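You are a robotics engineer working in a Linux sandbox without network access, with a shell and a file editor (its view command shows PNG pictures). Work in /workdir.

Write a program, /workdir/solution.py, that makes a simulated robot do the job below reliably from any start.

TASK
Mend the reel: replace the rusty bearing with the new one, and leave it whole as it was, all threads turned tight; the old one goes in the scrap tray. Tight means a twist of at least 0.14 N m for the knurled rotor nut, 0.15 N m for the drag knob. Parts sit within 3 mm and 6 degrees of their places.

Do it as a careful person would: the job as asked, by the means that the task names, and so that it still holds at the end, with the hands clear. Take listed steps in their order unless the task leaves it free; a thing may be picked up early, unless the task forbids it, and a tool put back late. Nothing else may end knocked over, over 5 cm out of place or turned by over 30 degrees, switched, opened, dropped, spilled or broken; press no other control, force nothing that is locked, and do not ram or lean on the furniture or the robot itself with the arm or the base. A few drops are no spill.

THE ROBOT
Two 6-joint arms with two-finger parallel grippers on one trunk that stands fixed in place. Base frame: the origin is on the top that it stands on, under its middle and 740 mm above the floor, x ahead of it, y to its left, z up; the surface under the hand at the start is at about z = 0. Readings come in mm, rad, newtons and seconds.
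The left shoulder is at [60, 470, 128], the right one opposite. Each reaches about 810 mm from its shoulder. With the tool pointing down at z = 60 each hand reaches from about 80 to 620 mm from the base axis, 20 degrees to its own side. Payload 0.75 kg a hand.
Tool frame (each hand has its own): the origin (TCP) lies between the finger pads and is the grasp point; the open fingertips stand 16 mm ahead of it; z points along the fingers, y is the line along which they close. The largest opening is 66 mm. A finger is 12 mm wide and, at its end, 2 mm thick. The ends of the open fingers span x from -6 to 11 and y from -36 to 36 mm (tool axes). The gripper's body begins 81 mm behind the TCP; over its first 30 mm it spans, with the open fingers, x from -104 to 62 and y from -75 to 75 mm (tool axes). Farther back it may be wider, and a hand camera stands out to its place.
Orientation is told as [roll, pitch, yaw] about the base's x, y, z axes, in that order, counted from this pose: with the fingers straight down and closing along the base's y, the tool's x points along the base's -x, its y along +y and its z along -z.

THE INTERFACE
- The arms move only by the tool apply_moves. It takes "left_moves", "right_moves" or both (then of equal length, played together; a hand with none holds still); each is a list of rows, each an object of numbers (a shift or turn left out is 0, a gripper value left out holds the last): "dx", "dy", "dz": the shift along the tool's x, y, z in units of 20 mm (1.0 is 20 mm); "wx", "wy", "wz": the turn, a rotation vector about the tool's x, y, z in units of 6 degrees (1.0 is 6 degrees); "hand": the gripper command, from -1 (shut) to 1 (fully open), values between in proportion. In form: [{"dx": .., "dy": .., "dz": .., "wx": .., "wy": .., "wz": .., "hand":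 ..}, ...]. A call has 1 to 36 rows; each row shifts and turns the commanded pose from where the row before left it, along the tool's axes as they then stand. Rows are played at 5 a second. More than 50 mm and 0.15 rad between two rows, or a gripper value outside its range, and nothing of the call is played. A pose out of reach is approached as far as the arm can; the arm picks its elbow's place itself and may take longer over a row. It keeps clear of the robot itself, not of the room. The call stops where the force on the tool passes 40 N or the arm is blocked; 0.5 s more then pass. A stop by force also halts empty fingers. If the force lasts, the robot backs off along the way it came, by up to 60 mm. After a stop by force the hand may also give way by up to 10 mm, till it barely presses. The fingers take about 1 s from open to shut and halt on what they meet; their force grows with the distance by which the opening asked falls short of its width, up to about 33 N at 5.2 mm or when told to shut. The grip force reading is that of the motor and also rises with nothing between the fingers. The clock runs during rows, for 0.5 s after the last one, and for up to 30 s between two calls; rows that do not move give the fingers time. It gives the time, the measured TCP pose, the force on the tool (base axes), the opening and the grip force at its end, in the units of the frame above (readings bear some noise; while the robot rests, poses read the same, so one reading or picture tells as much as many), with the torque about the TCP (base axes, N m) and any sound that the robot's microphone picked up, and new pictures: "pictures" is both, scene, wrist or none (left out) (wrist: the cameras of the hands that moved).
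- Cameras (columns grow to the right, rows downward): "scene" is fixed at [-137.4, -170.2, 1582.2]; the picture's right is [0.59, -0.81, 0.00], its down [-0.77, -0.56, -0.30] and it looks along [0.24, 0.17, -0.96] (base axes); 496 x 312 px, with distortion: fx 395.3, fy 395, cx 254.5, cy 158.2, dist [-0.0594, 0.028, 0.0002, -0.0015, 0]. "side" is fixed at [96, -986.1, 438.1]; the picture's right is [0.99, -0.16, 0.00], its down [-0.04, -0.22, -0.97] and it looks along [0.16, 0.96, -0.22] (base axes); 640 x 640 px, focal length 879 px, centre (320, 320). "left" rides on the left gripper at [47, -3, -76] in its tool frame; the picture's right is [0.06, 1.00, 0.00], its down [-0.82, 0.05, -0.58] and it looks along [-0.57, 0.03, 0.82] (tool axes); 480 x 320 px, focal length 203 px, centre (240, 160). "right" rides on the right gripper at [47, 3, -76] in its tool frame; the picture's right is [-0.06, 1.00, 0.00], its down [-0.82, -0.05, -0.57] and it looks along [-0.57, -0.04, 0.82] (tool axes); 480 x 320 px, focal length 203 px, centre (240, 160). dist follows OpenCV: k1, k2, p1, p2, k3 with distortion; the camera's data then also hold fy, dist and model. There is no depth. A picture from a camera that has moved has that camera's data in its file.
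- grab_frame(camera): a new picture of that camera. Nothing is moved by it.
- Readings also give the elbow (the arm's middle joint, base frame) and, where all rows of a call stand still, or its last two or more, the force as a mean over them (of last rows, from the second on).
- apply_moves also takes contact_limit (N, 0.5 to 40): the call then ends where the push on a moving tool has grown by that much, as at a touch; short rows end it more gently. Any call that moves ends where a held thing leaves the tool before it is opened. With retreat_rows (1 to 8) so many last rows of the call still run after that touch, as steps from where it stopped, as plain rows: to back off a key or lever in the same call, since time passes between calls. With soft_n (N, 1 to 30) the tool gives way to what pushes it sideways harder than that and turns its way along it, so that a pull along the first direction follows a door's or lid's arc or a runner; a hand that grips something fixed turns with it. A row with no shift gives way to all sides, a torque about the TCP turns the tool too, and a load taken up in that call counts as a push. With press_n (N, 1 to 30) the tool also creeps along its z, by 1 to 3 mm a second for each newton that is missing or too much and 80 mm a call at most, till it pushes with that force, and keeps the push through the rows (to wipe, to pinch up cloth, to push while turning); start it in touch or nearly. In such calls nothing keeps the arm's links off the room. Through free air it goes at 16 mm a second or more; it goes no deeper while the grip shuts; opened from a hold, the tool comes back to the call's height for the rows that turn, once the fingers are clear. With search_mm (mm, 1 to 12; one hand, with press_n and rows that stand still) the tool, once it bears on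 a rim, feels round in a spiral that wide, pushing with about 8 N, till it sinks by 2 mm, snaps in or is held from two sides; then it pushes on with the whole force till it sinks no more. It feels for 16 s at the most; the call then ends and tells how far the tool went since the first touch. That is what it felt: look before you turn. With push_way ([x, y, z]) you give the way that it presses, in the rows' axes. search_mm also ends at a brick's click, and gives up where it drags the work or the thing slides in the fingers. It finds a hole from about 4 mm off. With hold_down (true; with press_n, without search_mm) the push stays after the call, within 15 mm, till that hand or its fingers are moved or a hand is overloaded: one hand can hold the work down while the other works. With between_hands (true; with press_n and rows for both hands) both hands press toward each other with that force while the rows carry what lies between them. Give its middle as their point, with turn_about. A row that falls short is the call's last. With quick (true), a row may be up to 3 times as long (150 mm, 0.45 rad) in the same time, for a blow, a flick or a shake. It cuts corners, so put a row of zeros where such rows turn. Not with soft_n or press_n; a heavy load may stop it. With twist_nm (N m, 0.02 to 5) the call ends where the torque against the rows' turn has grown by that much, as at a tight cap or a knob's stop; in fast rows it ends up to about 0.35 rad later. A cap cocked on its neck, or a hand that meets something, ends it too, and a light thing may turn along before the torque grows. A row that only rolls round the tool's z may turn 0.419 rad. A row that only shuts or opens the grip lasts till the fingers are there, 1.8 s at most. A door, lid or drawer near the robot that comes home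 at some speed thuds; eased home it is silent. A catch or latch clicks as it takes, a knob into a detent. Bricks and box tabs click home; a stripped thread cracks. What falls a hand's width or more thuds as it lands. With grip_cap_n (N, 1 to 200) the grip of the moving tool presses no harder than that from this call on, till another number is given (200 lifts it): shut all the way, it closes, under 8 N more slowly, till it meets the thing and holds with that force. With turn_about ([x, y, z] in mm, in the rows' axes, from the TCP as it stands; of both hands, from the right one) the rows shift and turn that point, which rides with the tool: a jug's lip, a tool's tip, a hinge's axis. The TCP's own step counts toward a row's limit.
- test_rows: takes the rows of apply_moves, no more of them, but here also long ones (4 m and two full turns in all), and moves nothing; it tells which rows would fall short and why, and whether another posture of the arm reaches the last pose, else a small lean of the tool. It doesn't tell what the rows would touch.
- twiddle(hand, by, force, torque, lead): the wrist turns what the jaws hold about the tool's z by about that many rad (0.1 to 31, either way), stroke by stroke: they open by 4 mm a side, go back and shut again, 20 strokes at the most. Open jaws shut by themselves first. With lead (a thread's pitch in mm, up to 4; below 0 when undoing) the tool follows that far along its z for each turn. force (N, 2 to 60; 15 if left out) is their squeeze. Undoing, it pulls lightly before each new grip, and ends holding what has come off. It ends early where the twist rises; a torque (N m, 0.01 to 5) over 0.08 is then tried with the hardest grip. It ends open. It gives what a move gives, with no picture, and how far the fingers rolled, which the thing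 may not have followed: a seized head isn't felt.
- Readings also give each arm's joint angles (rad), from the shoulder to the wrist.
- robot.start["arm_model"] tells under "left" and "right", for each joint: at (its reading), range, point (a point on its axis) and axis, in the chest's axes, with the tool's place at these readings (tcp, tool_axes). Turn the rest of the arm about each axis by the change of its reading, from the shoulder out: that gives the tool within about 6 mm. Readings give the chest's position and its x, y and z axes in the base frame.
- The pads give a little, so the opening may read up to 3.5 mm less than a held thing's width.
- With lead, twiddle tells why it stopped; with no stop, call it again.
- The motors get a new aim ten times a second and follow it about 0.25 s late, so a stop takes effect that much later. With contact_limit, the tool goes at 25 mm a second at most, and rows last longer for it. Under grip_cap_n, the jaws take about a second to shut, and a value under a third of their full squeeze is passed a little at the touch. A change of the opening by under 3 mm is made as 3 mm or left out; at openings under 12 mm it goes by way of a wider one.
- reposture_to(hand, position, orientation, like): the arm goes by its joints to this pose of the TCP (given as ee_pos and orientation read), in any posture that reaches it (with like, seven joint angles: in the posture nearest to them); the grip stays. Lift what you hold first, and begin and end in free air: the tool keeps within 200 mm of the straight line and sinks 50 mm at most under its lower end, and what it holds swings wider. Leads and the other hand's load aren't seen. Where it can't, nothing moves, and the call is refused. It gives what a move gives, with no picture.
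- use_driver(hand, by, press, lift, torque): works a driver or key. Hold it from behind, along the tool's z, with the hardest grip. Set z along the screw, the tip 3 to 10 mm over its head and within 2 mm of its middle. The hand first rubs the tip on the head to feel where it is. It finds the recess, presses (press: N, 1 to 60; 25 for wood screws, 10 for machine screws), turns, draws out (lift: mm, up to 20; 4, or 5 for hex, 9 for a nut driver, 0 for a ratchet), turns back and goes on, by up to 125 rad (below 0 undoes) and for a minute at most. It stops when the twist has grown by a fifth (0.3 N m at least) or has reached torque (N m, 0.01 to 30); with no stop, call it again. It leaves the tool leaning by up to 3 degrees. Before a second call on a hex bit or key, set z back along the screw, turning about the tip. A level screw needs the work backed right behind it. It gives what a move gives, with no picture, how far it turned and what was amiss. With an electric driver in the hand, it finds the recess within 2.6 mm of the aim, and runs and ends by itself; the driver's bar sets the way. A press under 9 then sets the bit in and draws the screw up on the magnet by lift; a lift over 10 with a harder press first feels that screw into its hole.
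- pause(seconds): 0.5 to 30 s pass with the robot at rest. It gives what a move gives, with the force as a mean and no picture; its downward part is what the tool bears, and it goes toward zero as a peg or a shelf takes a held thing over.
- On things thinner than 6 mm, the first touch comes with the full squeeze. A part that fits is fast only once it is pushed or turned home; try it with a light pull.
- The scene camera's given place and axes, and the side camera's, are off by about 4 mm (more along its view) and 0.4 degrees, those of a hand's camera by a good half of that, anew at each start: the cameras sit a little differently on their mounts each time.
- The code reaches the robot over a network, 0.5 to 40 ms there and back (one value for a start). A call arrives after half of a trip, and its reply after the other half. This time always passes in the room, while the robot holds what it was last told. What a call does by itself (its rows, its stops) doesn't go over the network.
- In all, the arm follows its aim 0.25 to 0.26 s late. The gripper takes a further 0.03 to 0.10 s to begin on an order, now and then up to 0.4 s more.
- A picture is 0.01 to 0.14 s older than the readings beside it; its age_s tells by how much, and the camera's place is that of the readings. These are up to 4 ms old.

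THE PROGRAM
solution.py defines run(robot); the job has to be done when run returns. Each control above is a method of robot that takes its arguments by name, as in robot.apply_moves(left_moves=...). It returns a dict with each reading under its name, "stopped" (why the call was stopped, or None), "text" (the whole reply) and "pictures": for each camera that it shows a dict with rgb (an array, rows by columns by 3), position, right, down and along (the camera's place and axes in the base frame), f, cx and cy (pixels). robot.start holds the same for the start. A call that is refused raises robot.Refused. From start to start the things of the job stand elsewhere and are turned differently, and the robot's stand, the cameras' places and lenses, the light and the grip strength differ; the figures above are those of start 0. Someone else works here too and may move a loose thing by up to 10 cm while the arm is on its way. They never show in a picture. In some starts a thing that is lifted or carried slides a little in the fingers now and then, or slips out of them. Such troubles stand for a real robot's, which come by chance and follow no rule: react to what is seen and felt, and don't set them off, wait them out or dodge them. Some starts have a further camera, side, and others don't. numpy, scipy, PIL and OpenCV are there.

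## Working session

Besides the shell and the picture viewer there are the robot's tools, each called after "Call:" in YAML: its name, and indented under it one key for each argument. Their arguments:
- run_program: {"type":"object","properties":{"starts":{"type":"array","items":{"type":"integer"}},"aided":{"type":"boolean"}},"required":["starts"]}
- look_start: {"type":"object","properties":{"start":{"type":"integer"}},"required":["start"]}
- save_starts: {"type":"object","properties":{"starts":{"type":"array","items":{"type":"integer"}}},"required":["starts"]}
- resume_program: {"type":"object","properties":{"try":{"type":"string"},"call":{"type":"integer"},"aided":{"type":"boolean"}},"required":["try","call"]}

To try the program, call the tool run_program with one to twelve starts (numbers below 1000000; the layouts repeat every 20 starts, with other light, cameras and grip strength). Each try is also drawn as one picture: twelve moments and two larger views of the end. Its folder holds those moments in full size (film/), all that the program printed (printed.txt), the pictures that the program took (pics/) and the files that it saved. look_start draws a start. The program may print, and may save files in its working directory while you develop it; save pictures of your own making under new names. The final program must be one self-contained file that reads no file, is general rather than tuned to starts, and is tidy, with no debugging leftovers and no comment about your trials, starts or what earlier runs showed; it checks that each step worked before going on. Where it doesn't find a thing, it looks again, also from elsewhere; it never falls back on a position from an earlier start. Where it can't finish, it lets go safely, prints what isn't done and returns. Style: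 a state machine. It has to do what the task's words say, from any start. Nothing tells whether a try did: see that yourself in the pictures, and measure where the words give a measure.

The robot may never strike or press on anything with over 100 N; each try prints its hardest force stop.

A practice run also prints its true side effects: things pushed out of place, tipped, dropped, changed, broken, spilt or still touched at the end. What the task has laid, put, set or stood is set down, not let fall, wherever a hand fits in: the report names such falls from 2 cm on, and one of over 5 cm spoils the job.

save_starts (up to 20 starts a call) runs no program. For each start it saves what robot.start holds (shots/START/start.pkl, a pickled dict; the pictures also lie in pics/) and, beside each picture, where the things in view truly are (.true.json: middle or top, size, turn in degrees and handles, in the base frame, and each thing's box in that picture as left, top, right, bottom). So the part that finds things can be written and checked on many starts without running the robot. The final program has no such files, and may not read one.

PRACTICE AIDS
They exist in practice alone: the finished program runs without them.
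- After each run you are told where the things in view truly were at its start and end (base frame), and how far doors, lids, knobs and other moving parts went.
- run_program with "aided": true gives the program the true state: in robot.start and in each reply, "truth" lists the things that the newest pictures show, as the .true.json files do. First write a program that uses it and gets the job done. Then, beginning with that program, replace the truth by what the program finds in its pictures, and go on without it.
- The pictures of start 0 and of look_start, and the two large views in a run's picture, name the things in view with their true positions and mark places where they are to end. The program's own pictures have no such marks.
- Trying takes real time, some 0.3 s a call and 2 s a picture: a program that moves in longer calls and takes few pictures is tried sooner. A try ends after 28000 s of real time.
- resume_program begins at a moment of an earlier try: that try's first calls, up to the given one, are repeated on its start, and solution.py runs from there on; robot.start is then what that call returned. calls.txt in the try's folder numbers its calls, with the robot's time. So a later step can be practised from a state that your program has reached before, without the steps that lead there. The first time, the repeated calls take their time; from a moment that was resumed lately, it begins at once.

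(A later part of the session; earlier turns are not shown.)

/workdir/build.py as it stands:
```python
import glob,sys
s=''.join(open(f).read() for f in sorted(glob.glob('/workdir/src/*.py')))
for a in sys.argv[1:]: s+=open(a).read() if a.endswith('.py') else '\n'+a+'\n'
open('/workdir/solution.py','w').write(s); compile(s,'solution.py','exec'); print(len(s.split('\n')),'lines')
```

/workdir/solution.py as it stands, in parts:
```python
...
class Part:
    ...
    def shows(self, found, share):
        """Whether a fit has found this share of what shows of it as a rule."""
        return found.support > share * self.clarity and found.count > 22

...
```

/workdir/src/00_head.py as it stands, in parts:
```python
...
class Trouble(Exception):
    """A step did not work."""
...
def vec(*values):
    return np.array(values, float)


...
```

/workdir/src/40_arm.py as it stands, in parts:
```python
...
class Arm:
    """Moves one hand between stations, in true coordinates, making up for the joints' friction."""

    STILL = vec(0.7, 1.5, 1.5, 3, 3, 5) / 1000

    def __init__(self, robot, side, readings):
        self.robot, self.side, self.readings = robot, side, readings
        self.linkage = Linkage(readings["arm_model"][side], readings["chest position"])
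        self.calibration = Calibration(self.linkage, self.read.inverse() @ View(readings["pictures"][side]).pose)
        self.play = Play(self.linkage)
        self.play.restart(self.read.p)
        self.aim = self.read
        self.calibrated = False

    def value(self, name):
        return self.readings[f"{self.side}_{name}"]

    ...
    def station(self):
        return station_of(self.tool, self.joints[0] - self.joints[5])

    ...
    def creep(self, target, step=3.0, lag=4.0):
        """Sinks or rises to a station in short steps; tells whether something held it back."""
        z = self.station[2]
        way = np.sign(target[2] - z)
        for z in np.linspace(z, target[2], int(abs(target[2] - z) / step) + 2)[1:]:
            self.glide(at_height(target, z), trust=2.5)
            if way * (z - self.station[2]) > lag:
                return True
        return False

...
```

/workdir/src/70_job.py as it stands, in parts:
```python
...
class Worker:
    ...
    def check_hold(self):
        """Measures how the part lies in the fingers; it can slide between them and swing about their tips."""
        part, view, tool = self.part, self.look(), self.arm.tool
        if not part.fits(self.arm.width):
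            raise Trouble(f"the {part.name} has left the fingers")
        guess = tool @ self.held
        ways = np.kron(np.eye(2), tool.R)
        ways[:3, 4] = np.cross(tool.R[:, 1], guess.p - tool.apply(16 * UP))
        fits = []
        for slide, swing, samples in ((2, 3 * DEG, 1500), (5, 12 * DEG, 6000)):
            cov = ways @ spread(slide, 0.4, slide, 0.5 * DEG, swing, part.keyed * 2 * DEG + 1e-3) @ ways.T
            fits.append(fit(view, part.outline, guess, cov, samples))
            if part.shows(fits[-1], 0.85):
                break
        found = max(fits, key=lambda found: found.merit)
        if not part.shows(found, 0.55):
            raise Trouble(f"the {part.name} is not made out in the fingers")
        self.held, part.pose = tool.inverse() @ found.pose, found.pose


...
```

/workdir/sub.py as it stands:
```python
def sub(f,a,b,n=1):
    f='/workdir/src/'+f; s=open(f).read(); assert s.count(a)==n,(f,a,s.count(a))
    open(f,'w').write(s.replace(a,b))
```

View /workdir/v/a.jpg

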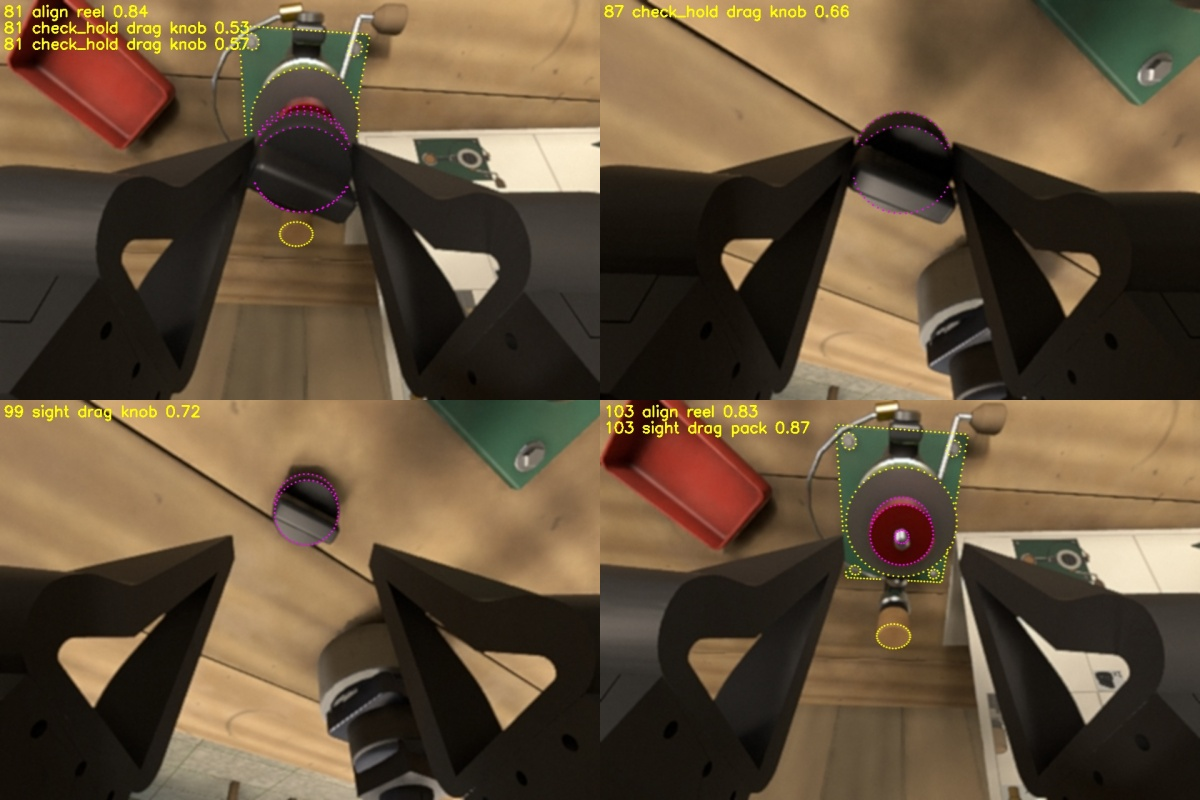

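```bash
cd /workdir && cp -r src old/src_034 && python - <<'EOF'
from sub import sub
sub('70_job.py','''        found = max(fits, key=lambda found: found.merit)
        if not part.shows(found, 0.55):
            raise Trouble(f"the {part.name} is not made out in the fingers")
''','''        found = max((found for found in fits if part.shows(found, 0.55)), key=lambda found: found.merit, default=None)
        if not found:
            raise Trouble(f"the {part.name} is not made out in the fingers")
''')
sub('40_arm.py','''            if way * (z - self.station[2]) > lag:
''','''            if way * (z - self.station[2]) > lag or self.value("ft_force")[2] > self.PUSH:
''')
sub('40_arm.py','''    STILL = vec(0.7, 1.5, 1.5, 3, 3, 5) / 1000
''','''    STILL = vec(0.7, 1.5, 1.5, 3, 3, 5) / 1000
    PUSH = 22           # N: a push from below that is well beyond the joints' friction
''')
EOF
python build.py && wc -l solution.py && awk 'length>120' solution.py | wc -l && cat src/00_head.py src/10_view.py
```

```text
2105 lines
2104 solution.py
0
"""Replaces the rusty bearing of a spinning reel and puts the reel together again.

Lengths are in mm, angles in rad, forces in N. Poses are in the base frame.
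"""
import itertools
from dataclasses import dataclass, field

import cv2
import numpy as np
from scipy.spatial.transform import Rotation

DEG = np.pi / 180
UP = np.array([0.0, 0.0, 1.0])
TOOL_DOWN = np.diag([-1.0, 1.0, -1.0])


class Trouble(Exception):
    """A step did not work."""


# ---------------------------------------------------------------- geometry

def vec(*values):
    return np.array(values, float)


def norm(v):
    return np.linalg.norm(v, axis=-1)


def rot(v):
    return cv2.Rodrigues(np.asarray(v, float))[0]


def rotvec(matrix):
    return Rotation.from_matrix(matrix).as_rotvec()


def skew(v):
    return np.cross(np.eye(3), v)


def wrap(angle):
    return (angle + np.pi) % (2 * np.pi) - np.pi


def toward(yaw):
    return vec(np.cos(yaw), np.sin(yaw))


def spread(*sigmas):
    return np.diag(np.square(sigmas))


@dataclass
class Pose:
    p: np.ndarray
    R: np.ndarray = field(default_factory=lambda: np.eye(3))

    def __matmul__(self, other):
        return Pose(self.p + self.R @ other.p, self.R @ other.R)

    def inverse(self):
        return Pose(-self.p @ self.R, self.R.T)

    def apply(self, points):
        return points @ self.R.T + self.p

    def local(self, points):
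        return (points - self.p) @ self.R

    def moved(self, twist):
        """Shifted by twist[:3] and turned about its own origin by twist[3:], in outer axes."""
        return Pose(self.p + twist[:3], rot(twist[3:]) @ self.R)

    def minus(self, other):
        return np.r_[self.p - other.p, rotvec(self.R @ other.R.T)]


def upright(x, y, z=0.0, yaw=0.0):
    return Pose(vec(x, y, z), rot(UP * yaw))


def tool_pose(position, yaw, lean=0.0):
    """Fingers down; a lean above 0 tips the hand's body away from where its camera looks."""
    return Pose(np.array(position, float), rot(UP * yaw) @ rot([0, -lean, 0]) @ TOOL_DOWN)


# ---------------------------------------------------------------- pictures and outline fitting

EDGE_NOISE = 0.7    # pixels


class View:
    """A picture with the pose and the lens of its camera."""

    DIRECTIONS = 8

    def __init__(self, picture):
        self.rgb = np.asarray(picture["rgb"], np.float32)
        axes = np.array([picture["right"], picture["down"], picture["along"]], float).T
        self.pose = Pose(np.array(picture["position"], float), Rotation.from_matrix(axes).as_matrix())
        self.focal = vec(picture["f"], picture.get("fy", picture["f"]))
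        self.centre = vec(picture["cx"], picture["cy"]) - 0.5
        self.dist = picture.get("dist")
        self.size = vec(*self.rgb.shape[1::-1])
        self.blind = np.zeros(self.rgb.shape[:2], np.uint8)
        self.channels, self.gaps = {}, {}

    def project(self, points):
        q = self.pose.local(points)
        xy = q[..., :2] / np.maximum(q[..., 2:], 1.0)
        if self.dist is not None:
            k1, k2, p1, p2, k3 = self.dist
            x, y = np.moveaxis(np.clip(xy, -1.5, 1.5), -1, 0)
            r = x * x + y * y
            gain = 1 + r * (k1 + r * (k2 + r * k3))
            xy = np.stack([x * gain + 2 * p1 * x * y + p2 * (r + 2 * x * x),
                           y * gain + 2 * p2 * x * y + p1 * (r + 2 * y * y)], -1)
        return xy * self.focal + self.centre

    def on_level(self, pixels, z):
        """Where the rays through these pixels meet the level plane at height z."""
        xy = (np.reshape(pixels, (-1, 2)) - self.centre) / self.focal
        if self.dist is not None:
            xy = cv2.undistortPoints(xy[:, None], np.eye(3), np.array(self.dist, float))[:, 0]
        rays = np.c_[xy, np.ones(len(xy))] @ self.pose.R.T
        return self.pose.p + rays * (z - self.pose.p[2]) / np.minimum(rays[:, 2:], -1e-3)

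    def read(self, image, pixels, outside=0):
        u = np.rint(np.clip(pixels, -1, 1e4)).astype(int)
        inside = ((u >= 0) & (u < self.size)).all(-1)
        u = u * inside[..., None]
        return np.where(inside, image[u[..., 1], u[..., 0]], outside)

    def sees(self, pixels):
        return ((pixels > 2) & (pixels < self.size - 3)).all(-1) & (self.read(self.blind, pixels) == 0)

    def silhouette(self, points):
        """A mask of what a convex thing with these corners hides."""
        mask, points = np.zeros_like(self.blind), points[self.pose.local(points)[:, 2] > 5]
        if len(points):
            pixels = np.int32(np.rint(np.clip(self.project(points), -3000, 3000)))
            cv2.fillConvexPoly(mask, cv2.convexHull(pixels), 1)
        return mask

    def cover(self, points):
        self.blind |= self.silhouette(points)

    def colours(self, points):
        """Samples of the colours on a convex thing with these corners, and of those round it."""
        mask = self.silhouette(points)
        depth, gap = (cv2.distanceTransform(side, cv2.DIST_L2, 3) * (self.blind == 0) for side in (mask, 1 - mask))
        image = cv2.GaussianBlur(self.rgb, (0, 0), 0.8) + 12
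        on, around = image[depth > 1.5], image[(gap > 2.5) & (gap < 3 + 0.35 * np.sqrt(mask.sum()))]
        return on[::len(on) // 200 + 1], around[::len(around) // 400 + 1]

    def channel(self, name):
        """The colour picture, or a map that is high on things of one hue."""
        if name not in self.channels:
            red, green, blue = np.moveaxis(self.rgb, -1, 0)
            level = cv2.GaussianBlur(self.rgb.mean(2), (0, 0), 4) + 20
            hues = {"green": green - red, "red": red - 1.8 * green, "blue": blue - red}
            image = self.rgb if name == "any" else hues[name][..., None]
            self.channels[name] = image * (100 / level)[..., None]
        return self.channels[name]

    def gap_maps(self, name):
        """For each edge direction, the distance to the nearest such edge."""
        if name not in self.gaps:
            image = cv2.GaussianBlur(self.channel(name), (0, 0), 0.8)
            image = image.reshape(*self.blind.shape, -1)
            dx, dy = (cv2.Sobel(image, cv2.CV_32F, *d).reshape(image.shape) for d in ((1, 0), (0, 1)))
            best = np.argmax(dx * dx + dy * dy, 2)[..., None]
            dx, dy = (np.take_along_axis(d, best, 2)[..., 0] for d in (dx, dy))
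            edges = cv2.Canny(dx.astype(np.int16), dy.astype(np.int16), 25, 50, L2gradient=True) > 0
            angle = np.arctan2(dy, dx)
            maps = []
            for k in range(self.DIRECTIONS):
                near = abs(wrap(2 * angle - k * 2 * np.pi / self.DIRECTIONS)) < 40 * DEG
                maps.append(cv2.distanceTransform(np.uint8(~(edges & near)), cv2.DIST_L2, 3))
            self.gaps[name] = np.minimum(maps, 20)
        return self.gaps[name]

    def edge_offsets(self, name, pixels, normals, reach):
        """How far along each normal the likeliest edge lies; nan where there is none."""
        steps = np.arange(-reach - 1, reach + 1.01, 0.5)
        line = pixels[:, None] + normals[:, None] * steps[:, None]
        across = (normals[:, ::-1] * [1, -1])[:, None]
        profile = sum(cv2.remap(self.channel(name), np.float32(line + k * across), None, cv2.INTER_CUBIC,
                                borderMode=cv2.BORDER_REPLICATE) for k in (-1, 0, 1)) / 3
        slope = profile[:, 2:] - profile[:, :-2]
        slope = norm(slope) if name == "any" else -slope
        before, peak, after = slope[:, :-2], slope[:, 1:-1], slope[:, 2:]
        steps = steps[2:-2]
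        merit = np.where((peak >= before) & (peak >= after) & (peak > 6),
                         np.sqrt(abs(peak)) * np.exp(-(steps / reach) ** 2), 0)
        at = np.arange(len(pixels)), merit.argmax(1)
        bend = np.minimum(before[at] - 2 * peak[at] + after[at], -1e-6)
        return np.where(merit[at] > 0, steps[at[1]] + 0.25 * (before[at] - after[at]) / bend, np.nan)


@dataclass
class Outline:
    """Points on a thing's edges, each with the edge's way (anticlockwise from above) and its channel."""
    points: np.ndarray
    ways: np.ndarray
    kinds: np.ndarray

    def __add__(self, other):
        return Outline(np.r_[self.points, other.points], np.r_[self.ways, other.ways],
                       np.r_[self.kinds, other.kinds])

    def __getitem__(self, which):
        return Outline(self.points[which], self.ways[which], self.kinds[which])


def ring(radius, z, count=48, centre=(0, 0), kind="any"):
    angle = np.arange(count) * 2 * np.pi / count
    out = np.c_[np.cos(angle), np.sin(angle), 0 * angle]
    return Outline(vec(*centre, z) + radius * out, np.cross(UP, out), np.full(count, kind))


def edge(a, b, count, kind="any"):
    a, b = np.array(a, float), np.array(b, float)
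    share = (np.arange(count)[:, None] + 0.5) / count
    return Outline(a + share * (b - a), np.tile((b - a) / norm(b - a), (count, 1)), np.full(count, kind))


def box_outline(eye, boxes):
    """The contours of boxes (the limits of x, y and z for each), as far as these do not hide each other."""
    edges = []
    for box, way, i, j in itertools.product(boxes, range(3), (0, 1), (0, 1)):
        facing, a, b = (eye[:, None] - box) * [-1, 1] > 0, (way + 1) % 3, (way + 2) % 3
        if facing[a, i] != facing[b, j]:
            ends = np.roll([(end, box[a, i], box[b, j]) for end in box[way] + (1, -1)], way, 1)
            edges.append(edge(*ends, int(np.ptp(box[way]) / 2)))
    outline = sum(edges[1:], edges[0])
    ray = eye - outline.points
    shares = np.sort((boxes[:, None] - outline.points[..., None]) / (ray[..., None] + 1e-9))
    inside = shares[..., 1].min(-1) - np.maximum(shares[..., 0].max(-1), 0)
    return outline[(inside * norm(ray) < 1.5).all(0)]


def hidden(eye, points, cylinders):
    """Which points lie behind upright cylinders (x, y, radius, bottom, top), seen from eye."""
    ray = eye - points
    flat = np.square(ray[:, :2]).sum(1) + 1e-9
    result = np.zeros(len(points), bool)
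    for x, y, radius, bottom, top in cylinders:
        start = points[:, :2] - (x, y)
        half = (start * ray[:, :2]).sum(1)
        root = np.sqrt(np.maximum(half ** 2 - flat * (np.square(start).sum(1) - radius ** 2), 0))
        low, high = np.sort((vec(bottom, top)[:, None] - points[:, 2]) / (ray[:, 2] + 1e-9), 0)
        inside = np.minimum((root - half) / flat, high) - np.maximum(np.maximum((-root - half) / flat, low), 0)
        result |= inside * norm(ray) > 2.5
    return result


@dataclass
class Fit:
    pose: Pose
    support: float      # share of the outline in view that lies on edges
    count: int          # points that lie on edges
    weight: np.ndarray  # what the picture alone tells about the pose: information matrix ...
    pull: np.ndarray    # ... and information vector, about pose
    merit: float


def thinned(view, shape, pose):
    """The outline shape(eye) as the view has it, without points that fall together in the picture."""
    outline = shape(pose.local(view.pose.p))
    cells = np.rint(view.project(pose.apply(outline.points)) / 2)
    return outline[np.unique(cells, axis=0, return_index=True)[1]]


def outline_in_view(view, outline, pose):
    points = pose.apply(outline.points)
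    pixels = view.project(points)
    ways = view.project(points + 0.1 * outline.ways @ pose.R.T) - pixels
    return points, pixels, ways[:, ::-1] * [-1, 1] / (norm(ways)[:, None] + 1e-12)


def refine(view, shape, guess, cov, pose, reaches=(4, 3, 2, 2)):
    """Pulls the outline shape(eye) onto the picture's edges, held by the guess and its covariance."""
    prior = np.linalg.inv(cov)
    outline = thinned(view, shape, pose)
    for reach in reaches:
        points, pixels, normals = outline_in_view(view, outline, pose)
        seen = view.sees(pixels)
        offsets = np.full(len(pixels), np.nan)
        for kind in set(outline.kinds[seen]):
            which = seen & (outline.kinds == kind)
            offsets[which] = view.edge_offsets(kind, pixels[which], normals[which], reach)
        found = ~np.isnan(offsets)
        slope = np.stack([((view.project(points + 0.1 * axis) - pixels) * normals).sum(1) / 0.1
                          for axis in np.eye(3)], 1)
        jacobian = np.c_[slope, np.cross(points - pose.p, slope)][found]
        offsets, step = offsets[found], np.zeros(6)
        for width in (reach, reach / 2, reach / 4, reach / 4):
            trust = 1 / (1 + ((offsets - jacobian @ step) / width) ** 2) ** 2 / EDGE_NOISE ** 2
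            weight = jacobian.T * trust @ jacobian
            step = np.linalg.solve(weight + prior, jacobian.T @ (trust * offsets) + prior @ guess.minus(pose))
        pose = pose.moved(step)
        offsets = offsets - jacobian @ step
    count = int((abs(offsets) < 0.7).sum())
    away = pose.minus(guess)
    merit = np.exp(-(offsets / 0.7) ** 2).sum() - 0.4 * seen.sum() - 0.5 * away @ prior @ away
    return Fit(pose, count / max(seen.sum(), 1), count, weight, jacobian.T @ (trust * offsets), merit)


def fit(view, shape, guess, cov, samples=1500, rivals=6):
    """The pose near the guess at which the outline matches the picture best."""
    outline = thinned(view, shape, guess)
    draws = np.random.default_rng(0).standard_normal((samples, 6)) * 1.3
    draws[0] = 0
    twists = draws @ np.linalg.cholesky(cov).T
    points, _, normals = outline_in_view(view, outline, guess)
    turns = Rotation.from_rotvec(twists[:, 3:]).as_matrix()
    pixels = view.project((points - guess.p) @ turns.transpose(0, 2, 1) + (guess.p + twists[:, :3])[:, None])
    bins = np.rint(np.arctan2(normals[:, 1], normals[:, 0]) / np.pi * View.DIRECTIONS).astype(int) % View.DIRECTIONS
    gaps = np.zeros(pixels.shape[:2])
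    for kind, k in set(zip(outline.kinds, bins)):
        which = (outline.kinds == kind) & (bins == k)
        gaps[:, which] = view.read(view.gap_maps(kind)[k], pixels[:, which])
    score = np.where(view.sees(pixels), 1 / (1 + (gaps / 2.5) ** 2), 0.3).sum(1) - 0.2 * np.square(draws).sum(1)
    fits = []
    for _ in range(rivals):
        best = score.argmax()
        if score[best] == -np.inf:
            break
        fits.append(refine(view, shape, guess, cov, guess.moved(twists[best])))
        score[norm(pixels - pixels[best]).mean(1) < 2] = -np.inf
    return max(fits, key=lambda f: f.merit)
```

```bash
cd /workdir && cat src/20_hand.py src/30_kin.py src/35_cal.py src/55_spot.py
```

```text
# ---------------------------------------------------------------- the hand in its own picture

FINGERTIP = vec(3.3, 0, 16)     # the middle of the shut fingers' end, in the tool frame
PAD = 11                        # parts are gripped so far ahead of the TCP


def finger_outline(width):
    """The edges that a hand's camera sees of its two fingers, in the tool frame."""
    def finger(side):
        y = side * (width / 2 - 0.1)
        return (edge((-2.2, y + side * 0.2, 14), (-17.9, y + side * 4.6, -29), 16)
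                + edge((0, y, 16), (6.7, y, 16), 10)
                + edge((8.4, y + side * 2.55, 15), (12.6, y + side * 11.85, -6), 16))
    return finger(-1) + finger(1)


def blind_fingers(view, tool, width):
    """Marks the part of the picture that the fingers cover."""
    for side in (-1, 1):
        corners = vec((8.7, -0.5, 16.5), (-2, -0.5, 16.5), (-36, 8.5, -72),
                      (-20, 90, -60), (22, 90, -40), (22, 30, -40))
        corners[:, 1] = side * (corners[:, 1] + width / 2)
        cv2.fillPoly(view.blind, [np.int32(np.rint(view.project(tool.apply(corners))))], 1)
    view.blind = cv2.dilate(view.blind, np.ones((3, 3), np.uint8))


# ---------------------------------------------------------------- an arm's kinematics and their errors

class Linkage:
    """An arm's six joints: waist, shoulder, elbow, forearm roll, wrist pitch and wrist roll."""

    AXES = np.eye(3)[[2, 1, 1, 2, 1, 2]]

    def __init__(self, model, chest):
        used = [i for i, (low, high) in enumerate(model["range"]) if high > low]
        axes, points, angles = (np.array(model[key], float)[used] for key in ("axis", "point", "at"))
        straight, places = Pose(np.array(chest, float)), []
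        for axis, point, angle in zip(axes, points, angles):
            places.append(straight.apply(point))
            back = rot(-angle * axis / norm(axis))
            straight = straight @ Pose(point - back @ point, back)
        self.shoulder = places[1]
        self.upper = (places[2] - places[1]) * [1, 0, 1]
        self.fore = norm(places[4] - places[2])
        self.hand = norm(straight.apply(np.array(model["tcp"], float)) - places[4])
        self.span = norm(self.upper) + self.fore - 14
        self.low, self.high = np.array(model["range"], float)[used].T

    def forward(self, joints):
        """The tool's pose, and its twist for a turn of each joint."""
        pose, axes, points = Pose(self.shoulder), [], []
        links = (0 * UP, self.upper, 0 * UP, self.fore * UP, 0 * UP, self.hand * UP)
        for axis, angle, link in zip(self.AXES, joints, links):
            axes.append(pose.R @ axis)
            points.append(pose.p)
            turn = rot(axis * angle)
            pose = pose @ Pose(turn @ link, turn)
        return pose, np.c_[np.cross(axes, pose.p - points), axes].T

    def inverse(self, position, axes):
        """Joint angles (elbow up), elbow and wrist for tool poses; out of reach the arm is stretched."""
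        wrist = position - self.hand * axes[..., 2]
        x, y, z = np.moveaxis(wrist - self.shoulder, -1, 0)
        out, upper = np.hypot(x, y), norm(self.upper)
        far = np.clip(np.hypot(out, z), 10, upper + self.fore - 1e-6)
        waist = np.arctan2(y, x)
        rise = np.arctan2(out, z) - np.arccos((upper ** 2 + far ** 2 - self.fore ** 2) / (2 * upper * far))
        slope = rise + np.pi - np.arccos((upper ** 2 + self.fore ** 2 - far ** 2) / (2 * upper * self.fore))
        shoulder = rise - np.arctan2(self.upper[0], self.upper[2])
        forearm = Rotation.from_euler("ZY", np.stack([waist, slope], -1)).as_matrix()
        m = np.swapaxes(forearm, -1, -2) @ axes
        joints = np.stack([waist, shoulder, slope - shoulder, np.arctan2(m[..., 1, 2], m[..., 0, 2]),
                           np.arccos(np.clip(m[..., 2, 2], -1, 1)), np.arctan2(m[..., 2, 1], -m[..., 2, 0])], -1)
        return joints, wrist - self.fore * forearm[..., 2], wrist

    def joints(self, pose):
        return self.inverse(pose.p, pose.R)[0]


class Calibration:
    """A Kalman filter for what the readings do not tell: the true poses of a tool and of its camera.

    The state holds the camera's seat (6), the joints' offsets (6), the sag of shoulder and elbow (2),
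    a shift of the whole arm (3) and a slow drift of that shift over the table (9).
    """

    STRAY = spread(0.3, 0.3, 0.3, 0.1 * DEG, 0.1 * DEG, 0.1 * DEG)

    def __init__(self, linkage, mount):
        self.linkage, self.mount = linkage, mount
        self.middle = vec(250, 0.25 * linkage.shoulder[1], 200)
        self.cov = spread(2, 2, 3, *[0.25 * DEG] * 3, *vec(1.2, 0.8, 0.8, 2.5, 1.5, 3, 0.5, 0.5) * DEG,
                          10, 10, 10, *[0.7] * 9)
        self.state = np.zeros(len(self.cov))
        shift = self.effect(tool_pose(self.middle, 0))[:3]
        self.cov = np.linalg.inv(np.linalg.inv(self.cov) + shift.T @ np.linalg.inv(spread(7, 7, 4)) @ shift)

    def effect(self, read):
        """The tool's twist for a change of each state."""
        jacobian = self.linkage.forward(self.linkage.joints(read))[1]
        shift = np.eye(6, 3)
        return np.hstack([np.zeros((6, 6)), jacobian, jacobian[:, 1:3] * jacobian[2, 1:3] / 400, shift,
                          np.kron((read.p - self.middle) / 200, shift)])

    def tool(self, read):
        return read.moved(self.effect(read) @ self.state)

    def reading(self, tool):
        """The pose that is read when the tool truly stands at this one."""
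        read = tool
        for _ in range(3):
            read = tool.moved(-self.effect(read) @ self.state)
        return read

    def camera(self, read):
        return self.tool(read) @ Pose(np.zeros(3)).moved(self.state[:6]) @ self.mount

    def sway(self, read, thing, held):
        """How a thing seems to move in the picture for a change of each state, and the scatter of that."""
        tool = self.tool(read)
        lever = np.eye(6)
        lever[:3, 3:] = -skew(thing.p - tool.p)
        effect = self.effect(read) * (not held)
        effect[:, :6] = np.kron(np.eye(2), tool.R)
        return -lever @ effect, lever @ self.STRAY @ lever.T

    def doubt(self, read, thing, held=False):
        """The covariance of where a thing at a known pose seems to be."""
        sway, stray = self.sway(read, thing, held)
        return sway @ self.cov @ sway.T + 4 * stray

    def learn(self, read, view, found, thing=None):
        """Takes in a fit of a fixed thing whose pose is known, or else of the fingers."""
        relative = view.pose.inverse() @ found.pose
        before, prior = self.state, np.linalg.inv(self.cov)
        for _ in range(3):
            known = thing or self.tool(read)
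            sway, stray = self.sway(read, known, thing is None)
            damping = np.linalg.inv(np.eye(6) + found.weight @ stray)
            pull = damping @ (found.weight @ (self.camera(read) @ relative).minus(known) + found.pull)
            self.cov = np.linalg.inv(prior + sway.T @ damping @ found.weight @ sway)
            self.state = self.state + self.cov @ (sway.T @ pull + prior @ (before - self.state))


# ---------------------------------------------------------------- finding things from afar by their colours

COLOURS = ("other", "dark", "wood", "white", "grey", "blue", "red", "green")
WORK_AREA = ((-60, 640), (-560, 680))


def grid(x, y, step, z=0.0):
    """Points that fill a rectangle, edges included, at most a step apart."""
    xs, ys = (np.linspace(low, high, int(np.ceil((high - low) / step)) + 1) for low, high in (x, y))
    return np.array([(a, b, z) for a in xs for b in ys])


def border(x, y, step, z=0.0):
    points = grid(x, y, step, z)
    return points[np.isin(points[:, 0], x) | np.isin(points[:, 1], y)]


def colour_labels(view):
    """Each pixel's place in COLOURS, with the light judged from the table's wood."""
    image = cv2.GaussianBlur(view.rgb, (0, 0), 0.6) + 1
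    pixels = view.project(grid((60, 450), (-400, 400), 15))
    table = image[tuple(np.int32(pixels[view.sees(pixels)]).T[::-1])]
    table = table[table[:, 0] > 1.4 * table[:, 2]]
    if len(table) > 20:
        image *= vec(145, 108, 74) / np.median(table, 0)
    red, green, blue = np.moveaxis(image, -1, 0)
    tests = (red < 85, (red > 1.12 * green) & (green > 1.22 * blue), (blue > 120) & (blue > 0.7 * red),
             (blue > 0.75 * red) & (red < 125), (blue > 1.05 * red) & (blue > 45),
             red > 2.1 * green, (green > 1.2 * red) & (green > 1.1 * blue))
    labels = np.zeros(red.shape, int)
    for label, test in enumerate(tests, 1):
        labels[test] = label
    return labels * (view.blind == 0)


@dataclass
class Pattern:
    """How a thing looks from afar: groups of its points, each with what the colours there count."""
    colour: str
    groups: list
    enough: float
    turn: float = np.pi     # how far it may be turned either way

    def score(self, view, labels, places):
        turns = Rotation.from_euler("z", places[:, 2:]).as_matrix().transpose(0, 2, 1)
        total = 0
        for points, counts in self.groups:
            seen = view.read(labels, view.project(points @ turns + (places * [1, 1, 0])[:, None]))
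            total = total + np.array([counts.get(colour, 0) for colour in COLOURS])[seen].mean(1)
        return total

    def spot(self, view):
        """The upright pose on the table that suits the picture best, or None."""
        labels, random = colour_labels(view), np.random.default_rng(0)
        points = self.groups[0][0]
        pixels = np.r_[np.argwhere(labels == COLOURS.index(self.colour))[:, ::-1], [(0, 0)]]
        seeds = view.on_level(pixels, points[:, 2].mean())
        low, high = np.transpose(WORK_AREA)
        seeds = seeds[((seeds[:, :2] > low) & (seeds[:, :2] < high)).all(1)]
        if not len(seeds):
            return None
        places = np.c_[random.choice(seeds, 4000)[:, :2], random.uniform(-self.turn, self.turn, 4000)]
        size = np.ptp(points[:, 1])
        for scatter in (0.2, 0.12, 0.07, 0.04, 0.02, 0.01):
            best = places[np.argsort(-self.score(view, labels, places))[:50]]
            noise = random.standard_normal((1000, 3)) * vec(size, size, 2) * scatter
            places = np.r_[best, np.tile(best, (20, 1)) + noise]
        scores = self.score(view, labels, places)
        x, y, yaw = places[scores.argmax()]
        return upright(x, y, 0, yaw) if scores.max() > self.enough else None


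def leaflet_face(points):
    """Points on the leaflet's sloping face, from their distances up it and across it."""
    up, across, _ = points.T
    return np.c_[LEAFLET_FRONT + up * np.cos(LEAFLET_SLOPE), across, up * np.sin(LEAFLET_SLOPE)]


def leaflet_solids(leaflet):
    return [Solid(leaflet, (LEAFLET_FRONT, 97), (-210, 210), 4, 268, (1 / np.tan(LEAFLET_SLOPE), 0.15))]


LEAFLET_FRONT, LEAFLET_SLOPE = -96.0, 62 * DEG
PATTERNS = {
    "reel": Pattern("green", [(grid((-33, 123), (-58, 58), 12, 6), {"green": 1, "wood": -0.5}),
                              (border((-45, 136), (-70, 70), 10, 4), {"green": -1}),
                              (grid((-15, 15), (-15, 15), 10, 195),
                               {"dark": 0.2, "grey": 0.2, "blue": 0.2, "green": -0.2}),
                              (grid((93, 107), (-7, 7), 7, CORK[2]), {"wood": 0.2, "green": -0.2})], 0.5),
    "tray": Pattern("red", [(grid((-55, 55), (-45, 45), 10, 24), {"red": 1}),
                            (border((-67, 67), (-57, 57), 10, 24), {"red": -0.7})], 0.6),
    "new bearing": Pattern("grey", [(ring(9, 16, 16).points, {"blue": 1, "grey": 0.7}),
                                    (ring(24, 4, 24).points, {"wood": 1, "green": 0.8, "red": 0.8, "grey": -1})], 1.3),
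    "leaflet": Pattern("white", [(leaflet_face(grid((8, 289), (-202, 202), 25)), {"white": 1, "wood": -1}),
                                 (leaflet_face(border((-10, 307), (-220, 220), 16)), {"white": -0.5})], 0.25, 60 * DEG)}


# ---------------------------------------------------------------- searching the table for a part

class Chart:
    """A search for a lost part: how likely it still is at each place of the table, and what has been tried."""

    CELL = 2.5

    def __init__(self, part, solids):
        self.part = part
        self.points = np.moveaxis(np.mgrid[-170:640:self.CELL, -560:680:self.CELL, 10:11], 0, -1)[:, :, 0]
        self.hope = np.exp(-norm((self.points - part.pose.p)[..., :2]) / 120) + 0.01
        for solid in solids:
            self.hope[solid.distance(self.points) < 0] = 0
        self.eyes = []      # where the camera has been
        self.suspects = []  # points that are worth a closer look
        self.rounds = 0
        self.compared = False

    def near(self, point, radius):
        return norm((self.points - point)[..., :2]) < radius

    def worth(self, points):
        """The weight of a sign at these points: less far from where the part was last, or where it was not found."""
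        blanks = sum(norm((points - blank)[..., :2]) < 0.6 * self.part.width for blank in self.part.blanks)
        return 0.5 ** blanks * np.interp(norm((points - self.part.pose.p)[..., :2]), (120, 500), (1, 0.7))

    def next_point(self):
        """The place to look at next."""
        hope = cv2.GaussianBlur(self.hope, (0, 0), 30 / self.CELL) * np.sqrt(self.hope)
        point = self.points[np.unravel_index(hope.argmax(), hope.shape)]
        self.hope[self.near(point, 40)] *= 0.3
        return point

    def compare(self, before, after):
        """Raises the hope where a fixed camera's second view differs from its first over about the part's size."""
        pixels, size = after.project(self.points), self.part.width / self.CELL
        change = cv2.remap(np.log((after.rgb + 10) / (before.rgb + 10)), np.float32(pixels), None, cv2.INTER_LINEAR)
        change *= (before.sees(pixels) & after.sees(pixels))[..., None]
        change = norm(cv2.GaussianBlur(change, (0, 0), size / 4) - cv2.GaussianBlur(change, (0, 0), size))
        self.hope += 300 * np.maximum(change - 0.1, 0)
        self.compared = True

    def spots(self, view, count=6):
        """The places that differ most from what is round them; the rest of the view counts as searched."""
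        pixels, size = view.project(self.points), self.part.width
        seen = view.sees(pixels) & (norm(self.points - view.pose.p) < 480)
        self.hope[seen] *= 0.1
        if not seen.any():
            return
        image = np.uint8(cv2.remap(view.rgb, np.float32(pixels), None, cv2.INTER_LINEAR))
        image[~seen] = np.median(image[seen], 0)
        usual = cv2.medianBlur(image, 2 * int(1.2 * size / self.CELL) + 1)
        odd = np.minimum(norm(np.log((image + 10.0) / (usual + 10.0))), 0.8) * seen
        odd = cv2.GaussianBlur(odd, (0, 0), size / self.CELL / 4) * self.worth(self.points)
        for _ in range(count):
            if odd.max() > 0.11:
                point = self.points[np.unravel_index(odd.argmax(), odd.shape)]
                odd[self.near(point, size)] = 0
                yield point
```

```bash
cd /workdir && cat src/60_bench.py
```

```text
# ---------------------------------------------------------------- what stands where, and how to keep clear of it

def hand_points(width):
    """Points on a hand's surface, in the tool frame."""
    fingers = [(x, side * (width / 2 + y), 16 - h) for side in (-1, 1) for h in (0, 8, 18, 30, 45, 60, 78)
               for x in np.linspace(-1.5 - 0.365 * h, min(8.2 + 0.2 * h, 18), 3) for y in (0, 2.5 + min(0.44 * h, 27))]
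    boxes = (((-34, 16), (-75, 75), 78), ((16, 62), (-13, 13), 62), ((-104, -34), (-25, 25), 88))
    body = [points for x, y, h in boxes for points in (grid(x, y, 13, -h), border(x, y, 20, -h - 35))]
    return np.vstack([fingers, *body])


def clearance(arm, stations, points, solids, stretch=0.0):
    """The arm's least distance from the solids at each station; far below zero where it does not reach."""
    limbs, reached = arm.limbs(stations, stretch)
    position, axes = station_poses(stations)
    gaps = np.where(reached, 100.0, -1000.0)
    for solid in solids:
        gaps = np.minimum(gaps, solid.distance(limbs).min(1) - 32)
    for solid in solids + [Solid(upright(*arm.linkage.shoulder[:2]), radius=108, top=180)]:
        near = reached & (solid.distance(position) < 200)
        surface = points @ axes[near].transpose(0, 2, 1) + position[near, None]
        gaps[near] = np.minimum(gaps[near], solid.distance(surface).min(1))
    return gaps


def along(stations, step):
    """Evenly spaced stations on the straight lines from the first given one through the others."""
    legs = [np.linspace(a, b, int(max(norm((b - a)[:3]) / step, abs(b - a)[3:].max() * 275 / step)) + 2)[1:]
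            for a, b in zip(stations, stations[1:])]
    return np.vstack(legs)


def ways(arm, start, goal):
    """Ways from one station to another: the plain ones from low to high, and then detours drawn by lot."""
    shoulder, random = arm.linkage.shoulder[:2], np.random.default_rng(0)
    if norm((goal - start)[:2]) < 20 or min(start[2], goal[2]) > 100:
        yield [goal]
    for scatter, z, radius in itertools.product((0, 1, 1, 1, 2, 2, 2), (100, 130, 170, 210, 240, 270, 300, 330),
                                                (None, 330, 230)):
        up, over = (arm.within_reach(at_height(end, max(z, end[2])) + scatter * random.normal(0, (25, 25, 0, 0.4, 0)))
                    for end in (start, goal))
        across = np.linspace(up, over, 7 if radius else 2)
        if radius:
            radii = np.interp(range(7), (0, 3, 6), (norm(up[:2] - shoulder), radius, norm(over[:2] - shoulder)))
            across[:, :2] = shoulder + (radii * toward(np.linspace(arm.bearing(up), arm.bearing(over), 7))).T
        yield [*across, goal]


def route(arm, goal, points, solids, margin):
    """The first way to the goal that keeps the margin, or as much of it as its two ends keep."""
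    start = arm.station
    ends = np.clip(clearance(arm, np.array([start, goal]), points, solids, 11) - 1, -5, margin)
    best, most = None, -np.inf
    for way in ways(arm, start, goal):
        way = np.vstack([arm.within_reach(along([start] + way, 30))[:-1], goal])
        stations = along([start, *way], 11)
        wanted = np.minimum(*(np.minimum(end + 0.25 * apart(stations, at), margin)
                              for end, at in zip(ends, (start, goal))))
        gaps = clearance(arm, stations, points, solids, 11)
        spare = (gaps - wanted)[apart(stations, start) > 8].min(initial=0)
        if spare > most + 0.5 or spare >= 0:
            best, most = way, spare
        if spare >= 0:
            break
    if most < 4 - margin:
        raise Trouble(f"the {arm.side} arm has no clear way")
    return best


class Bench:
    """Where the things of the job are known to be."""

    OPEN = 16       # the fingers open this much wider than a part
    HOVER = 65      # they come down to it from this height over its grip

    def __init__(self):
        self.stack, self.new = reel_parts()
        self.old = self.stack[0]
        self.whole = [self.new] + self.stack[1:]
        self.parts = self.stack + [self.new]
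        self.reel = self.tray = self.leaflet = None
        self.shunned = []   # the places on which nothing is to be set down

    def home(self, part, over=0.0):
        return self.reel @ upright(0, 0, part.seat + over)

    def tray_floor(self):
        return self.tray @ upright(0, 0, TRAY_FLOOR)

    def place_reel(self, pose):
        self.reel = pose
        for part in self.stack:
            part.pose = self.home(part)

    def put(self, part, place, pose=None):
        """Notes where a part has got to."""
        self.stack = [other for other in self.stack if other is not part] + [part] * (place == "shaft")
        part.place, part.pose, part.home = place, pose or part.pose, False
        part.by_faces &= place == "hand"

    def next_part(self):
        """The part that is to go onto the shaft now, if any is."""
        return self.whole[len(self.stack)] if self.old.place == "tray" and self.stack != self.whole else None

    def undone(self):
        return (["the rusty bearing is not in the tray"] * (self.old.place != "tray")
                + [f"the {part.name} is not at its place" + " and tight" * (part.thread > 0)
                   for part in self.whole if not part.home])

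    def solids(self, without=None):
        solids = robot_solids()
        for pose, shape in ((self.reel, stand_solids), (self.tray, tray_solids), (self.leaflet, leaflet_solids)):
            solids += shape(pose) if pose else []
        for part in self.parts:
            if part.pose and part is not without and part.place not in ("hand", "lost"):
                solids.append(part.solid(part.pose))
        return solids

    def in_tray(self, point):
        return bool(self.tray) and (abs(self.tray.local(point)[:2]) < (57, 47)).all()

    def ground(self, point):
        """The point of the table, the plate or the tray's floor that lies under this one."""
        on_plate = stand_solids(self.reel)[0].distance(point * [1, 1, 0]) < 0
        return vec(*point[:2], PLATE_TOP if on_plate else TRAY_FLOOR if self.in_tray(point) else 0)

    def fit_lying(self, part, view, point, shift):
        """The best fit of a part that rests near this point; it may lean only where there is something to lean on."""
        ground = self.ground(point)
        propped = any(solid.distance(ground) < 0.6 * part.width + 2 * shift for solid in self.solids())
        return part.fit_resting(view, ground, shift, propped)

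    def way_out(self, part):
        """The way for fingertips that draw a part by its top to where there is more room."""
        start, solids = part.middle(part.pose), self.solids(without=part)
        ways = [np.linspace(start, start + vec(*60 * toward(way), 0), 7) for way in np.arange(0, 360, 15) * DEG]
        way = min(ways, key=lambda way: sum(np.exp(-solid.distance(way) / 20).sum() for solid in solids))
        return way + UP * (part.top(part.pose) - start[2])

    def mask(self, view):
        """Blinds a view to the tall things and to the parts whose places are known."""
        for solid in self.solids():
            if solid.top > 10 and not self.in_tray(solid.pose.p) or solid.radius > 10:
                view.cover(solid.corners())

    def mask_shaft(self, view, bottom):
        """Blinds a view to the sleeve and the shaft from this height up."""
        for radius, top in ((6, SLEEVE_TOP), (3, SHAFT_TOP)):
            if bottom < top:
                view.cover(self.reel.apply(np.vstack([ring(radius, z, 12).points for z in (bottom, top)])))

    def reel_outline(self, eye):
        """The stand, and the spool's rim while that is on the shaft."""
        outline = stand_outline(eye)
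        cylinders = [(0, 0, 28.5, 30, 95), (100, 0, 13.5, 0, 146)]
        for part in self.parts:
            if part.pose and part.place != "lost":
                cylinders += part.cylinders(self.reel.local(part.pose.p))
            if part.name == "spool" and part in self.stack:
                outline = outline + ring(28.9, 171.3, 60)
        return outline[~hidden(eye, outline.points, cylinders)]

    def vantages(self, arm, point, heights):
        """Clear stations from which the hand's camera has the point in sight, and the camera's place at each."""
        yaws = arm.bearing(point) + np.arange(-150, 151, 50) * DEG
        stations = arm.within_reach(np.array([(*point[:2] - back * z * toward(yaw), z, yaw, 0)
                                              for z, back, yaw in itertools.product(heights, (0, 0.5), yaws)]))
        position, axes = station_poses(stations)
        eyes, solids = position + axes @ arm.calibration.mount.p, self.solids()
        x, y, z = np.einsum("nij,ni->jn", axes, point - eyes)
        rays = np.linspace(eyes, point, 40)[:-2]
        good = ((-x > 0.08 * z) & (-x < 1.5 * z) & (abs(y) < 0.2 * z)
                & (clearance(arm, stations, hand_points(66), solids) > 14)
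                & np.all([solid.distance(rays) > 0 for solid in solids], (0, 1)))
        return stations[good], eyes[good]

    def grasps(self, arm, part, pose, lean=0.0, yaws=None):
        """Stations at which the fingers would stand round the part, and the clearance of the way down to each."""
        if yaws is None:
            step = 180 if part.keyed or tipped(pose) else 15
            yaws = heading(pose) + (np.arange(0, 360, step) + 90 * part.by_faces) * DEG
        way = arm.bearing(pose.p)
        stations = np.array([grasp_station(part, pose, way + wrap(yaw - way), lean) for yaw in yaws])
        column = np.vstack([raised(stations, by) for by in (0, 20, 40, self.HOVER)])
        gaps = clearance(arm, column, hand_points(opening(part)), self.solids(without=part))
        return stations, gaps.reshape(4, -1).min(0)

    def best_grasp(self, arm, part, pose, lean, yaws=None):
        """The roomiest grasp, turned as little from the hand's present yaw as may be."""
        stations, gaps = self.grasps(arm, part, pose, lean, yaws)
        return stations[np.argmax(np.minimum(gaps, 14) - 1.5 * abs(stations[:, 3] - arm.station[3]))]

    def free_spot(self, part, takers, cost, margins):
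        """The cheapest place on the table with room for the part and for the hands that are to hold it there.

        takers tells the arm, lean and yaws of each of these for a place.
        """
        spots = grid((-10, 450), (-400, 600), 16)
        avoided = self.shunned + [Solid(self.tray, (-55, 55), (-45, 45))]
        avoided += [patch(other.pose.p, 70) for other in self.parts
                    if other is not part and other.place == "table" and (other is self.new or other.pose.R[2, 2] < 0.9)]
        room = np.min([solid.distance(spots) for solid in self.solids(without=part) + avoided], 0)
        room -= part.solid(upright(0, 0)).radius
        for arm, lean, _ in takers(self.reel.p):
            out = norm((spots - arm.linkage.shoulder)[:, :2])
            room[(out < 180) | (out > 580 + 200 * abs(lean))] = -1
        order = np.argsort(cost(spots))
        for margin in margins:
            for spot in spots[order][room[order] > margin]:
                pose = Pose(spot, self.reel.R)
                if all(self.grasps(arm, part, pose, *how)[1].max() > min(margin, 16) for arm, *how in takers(spot)):
                    return pose
        raise Trouble(f"there is no room on the table for the {part.name}")


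def patch(point, radius):
    return Solid(upright(*point[:2]), radius=radius)


def opening(part):
    return min(part.span + Bench.OPEN, 66)


def grasp_station(part, pose, yaw, lean=0.0):
    """Threaded parts are taken on the wrist's axis, the others nearer the middle of the fingertips."""
    pad = vec(3 if lean or tipped(pose) else 0 if part.thread else 1.2, 0, PAD)
    return np.r_[part.grip_point(pose) - tool_pose(np.zeros(3), yaw, lean).apply(pad), yaw, lean]
```

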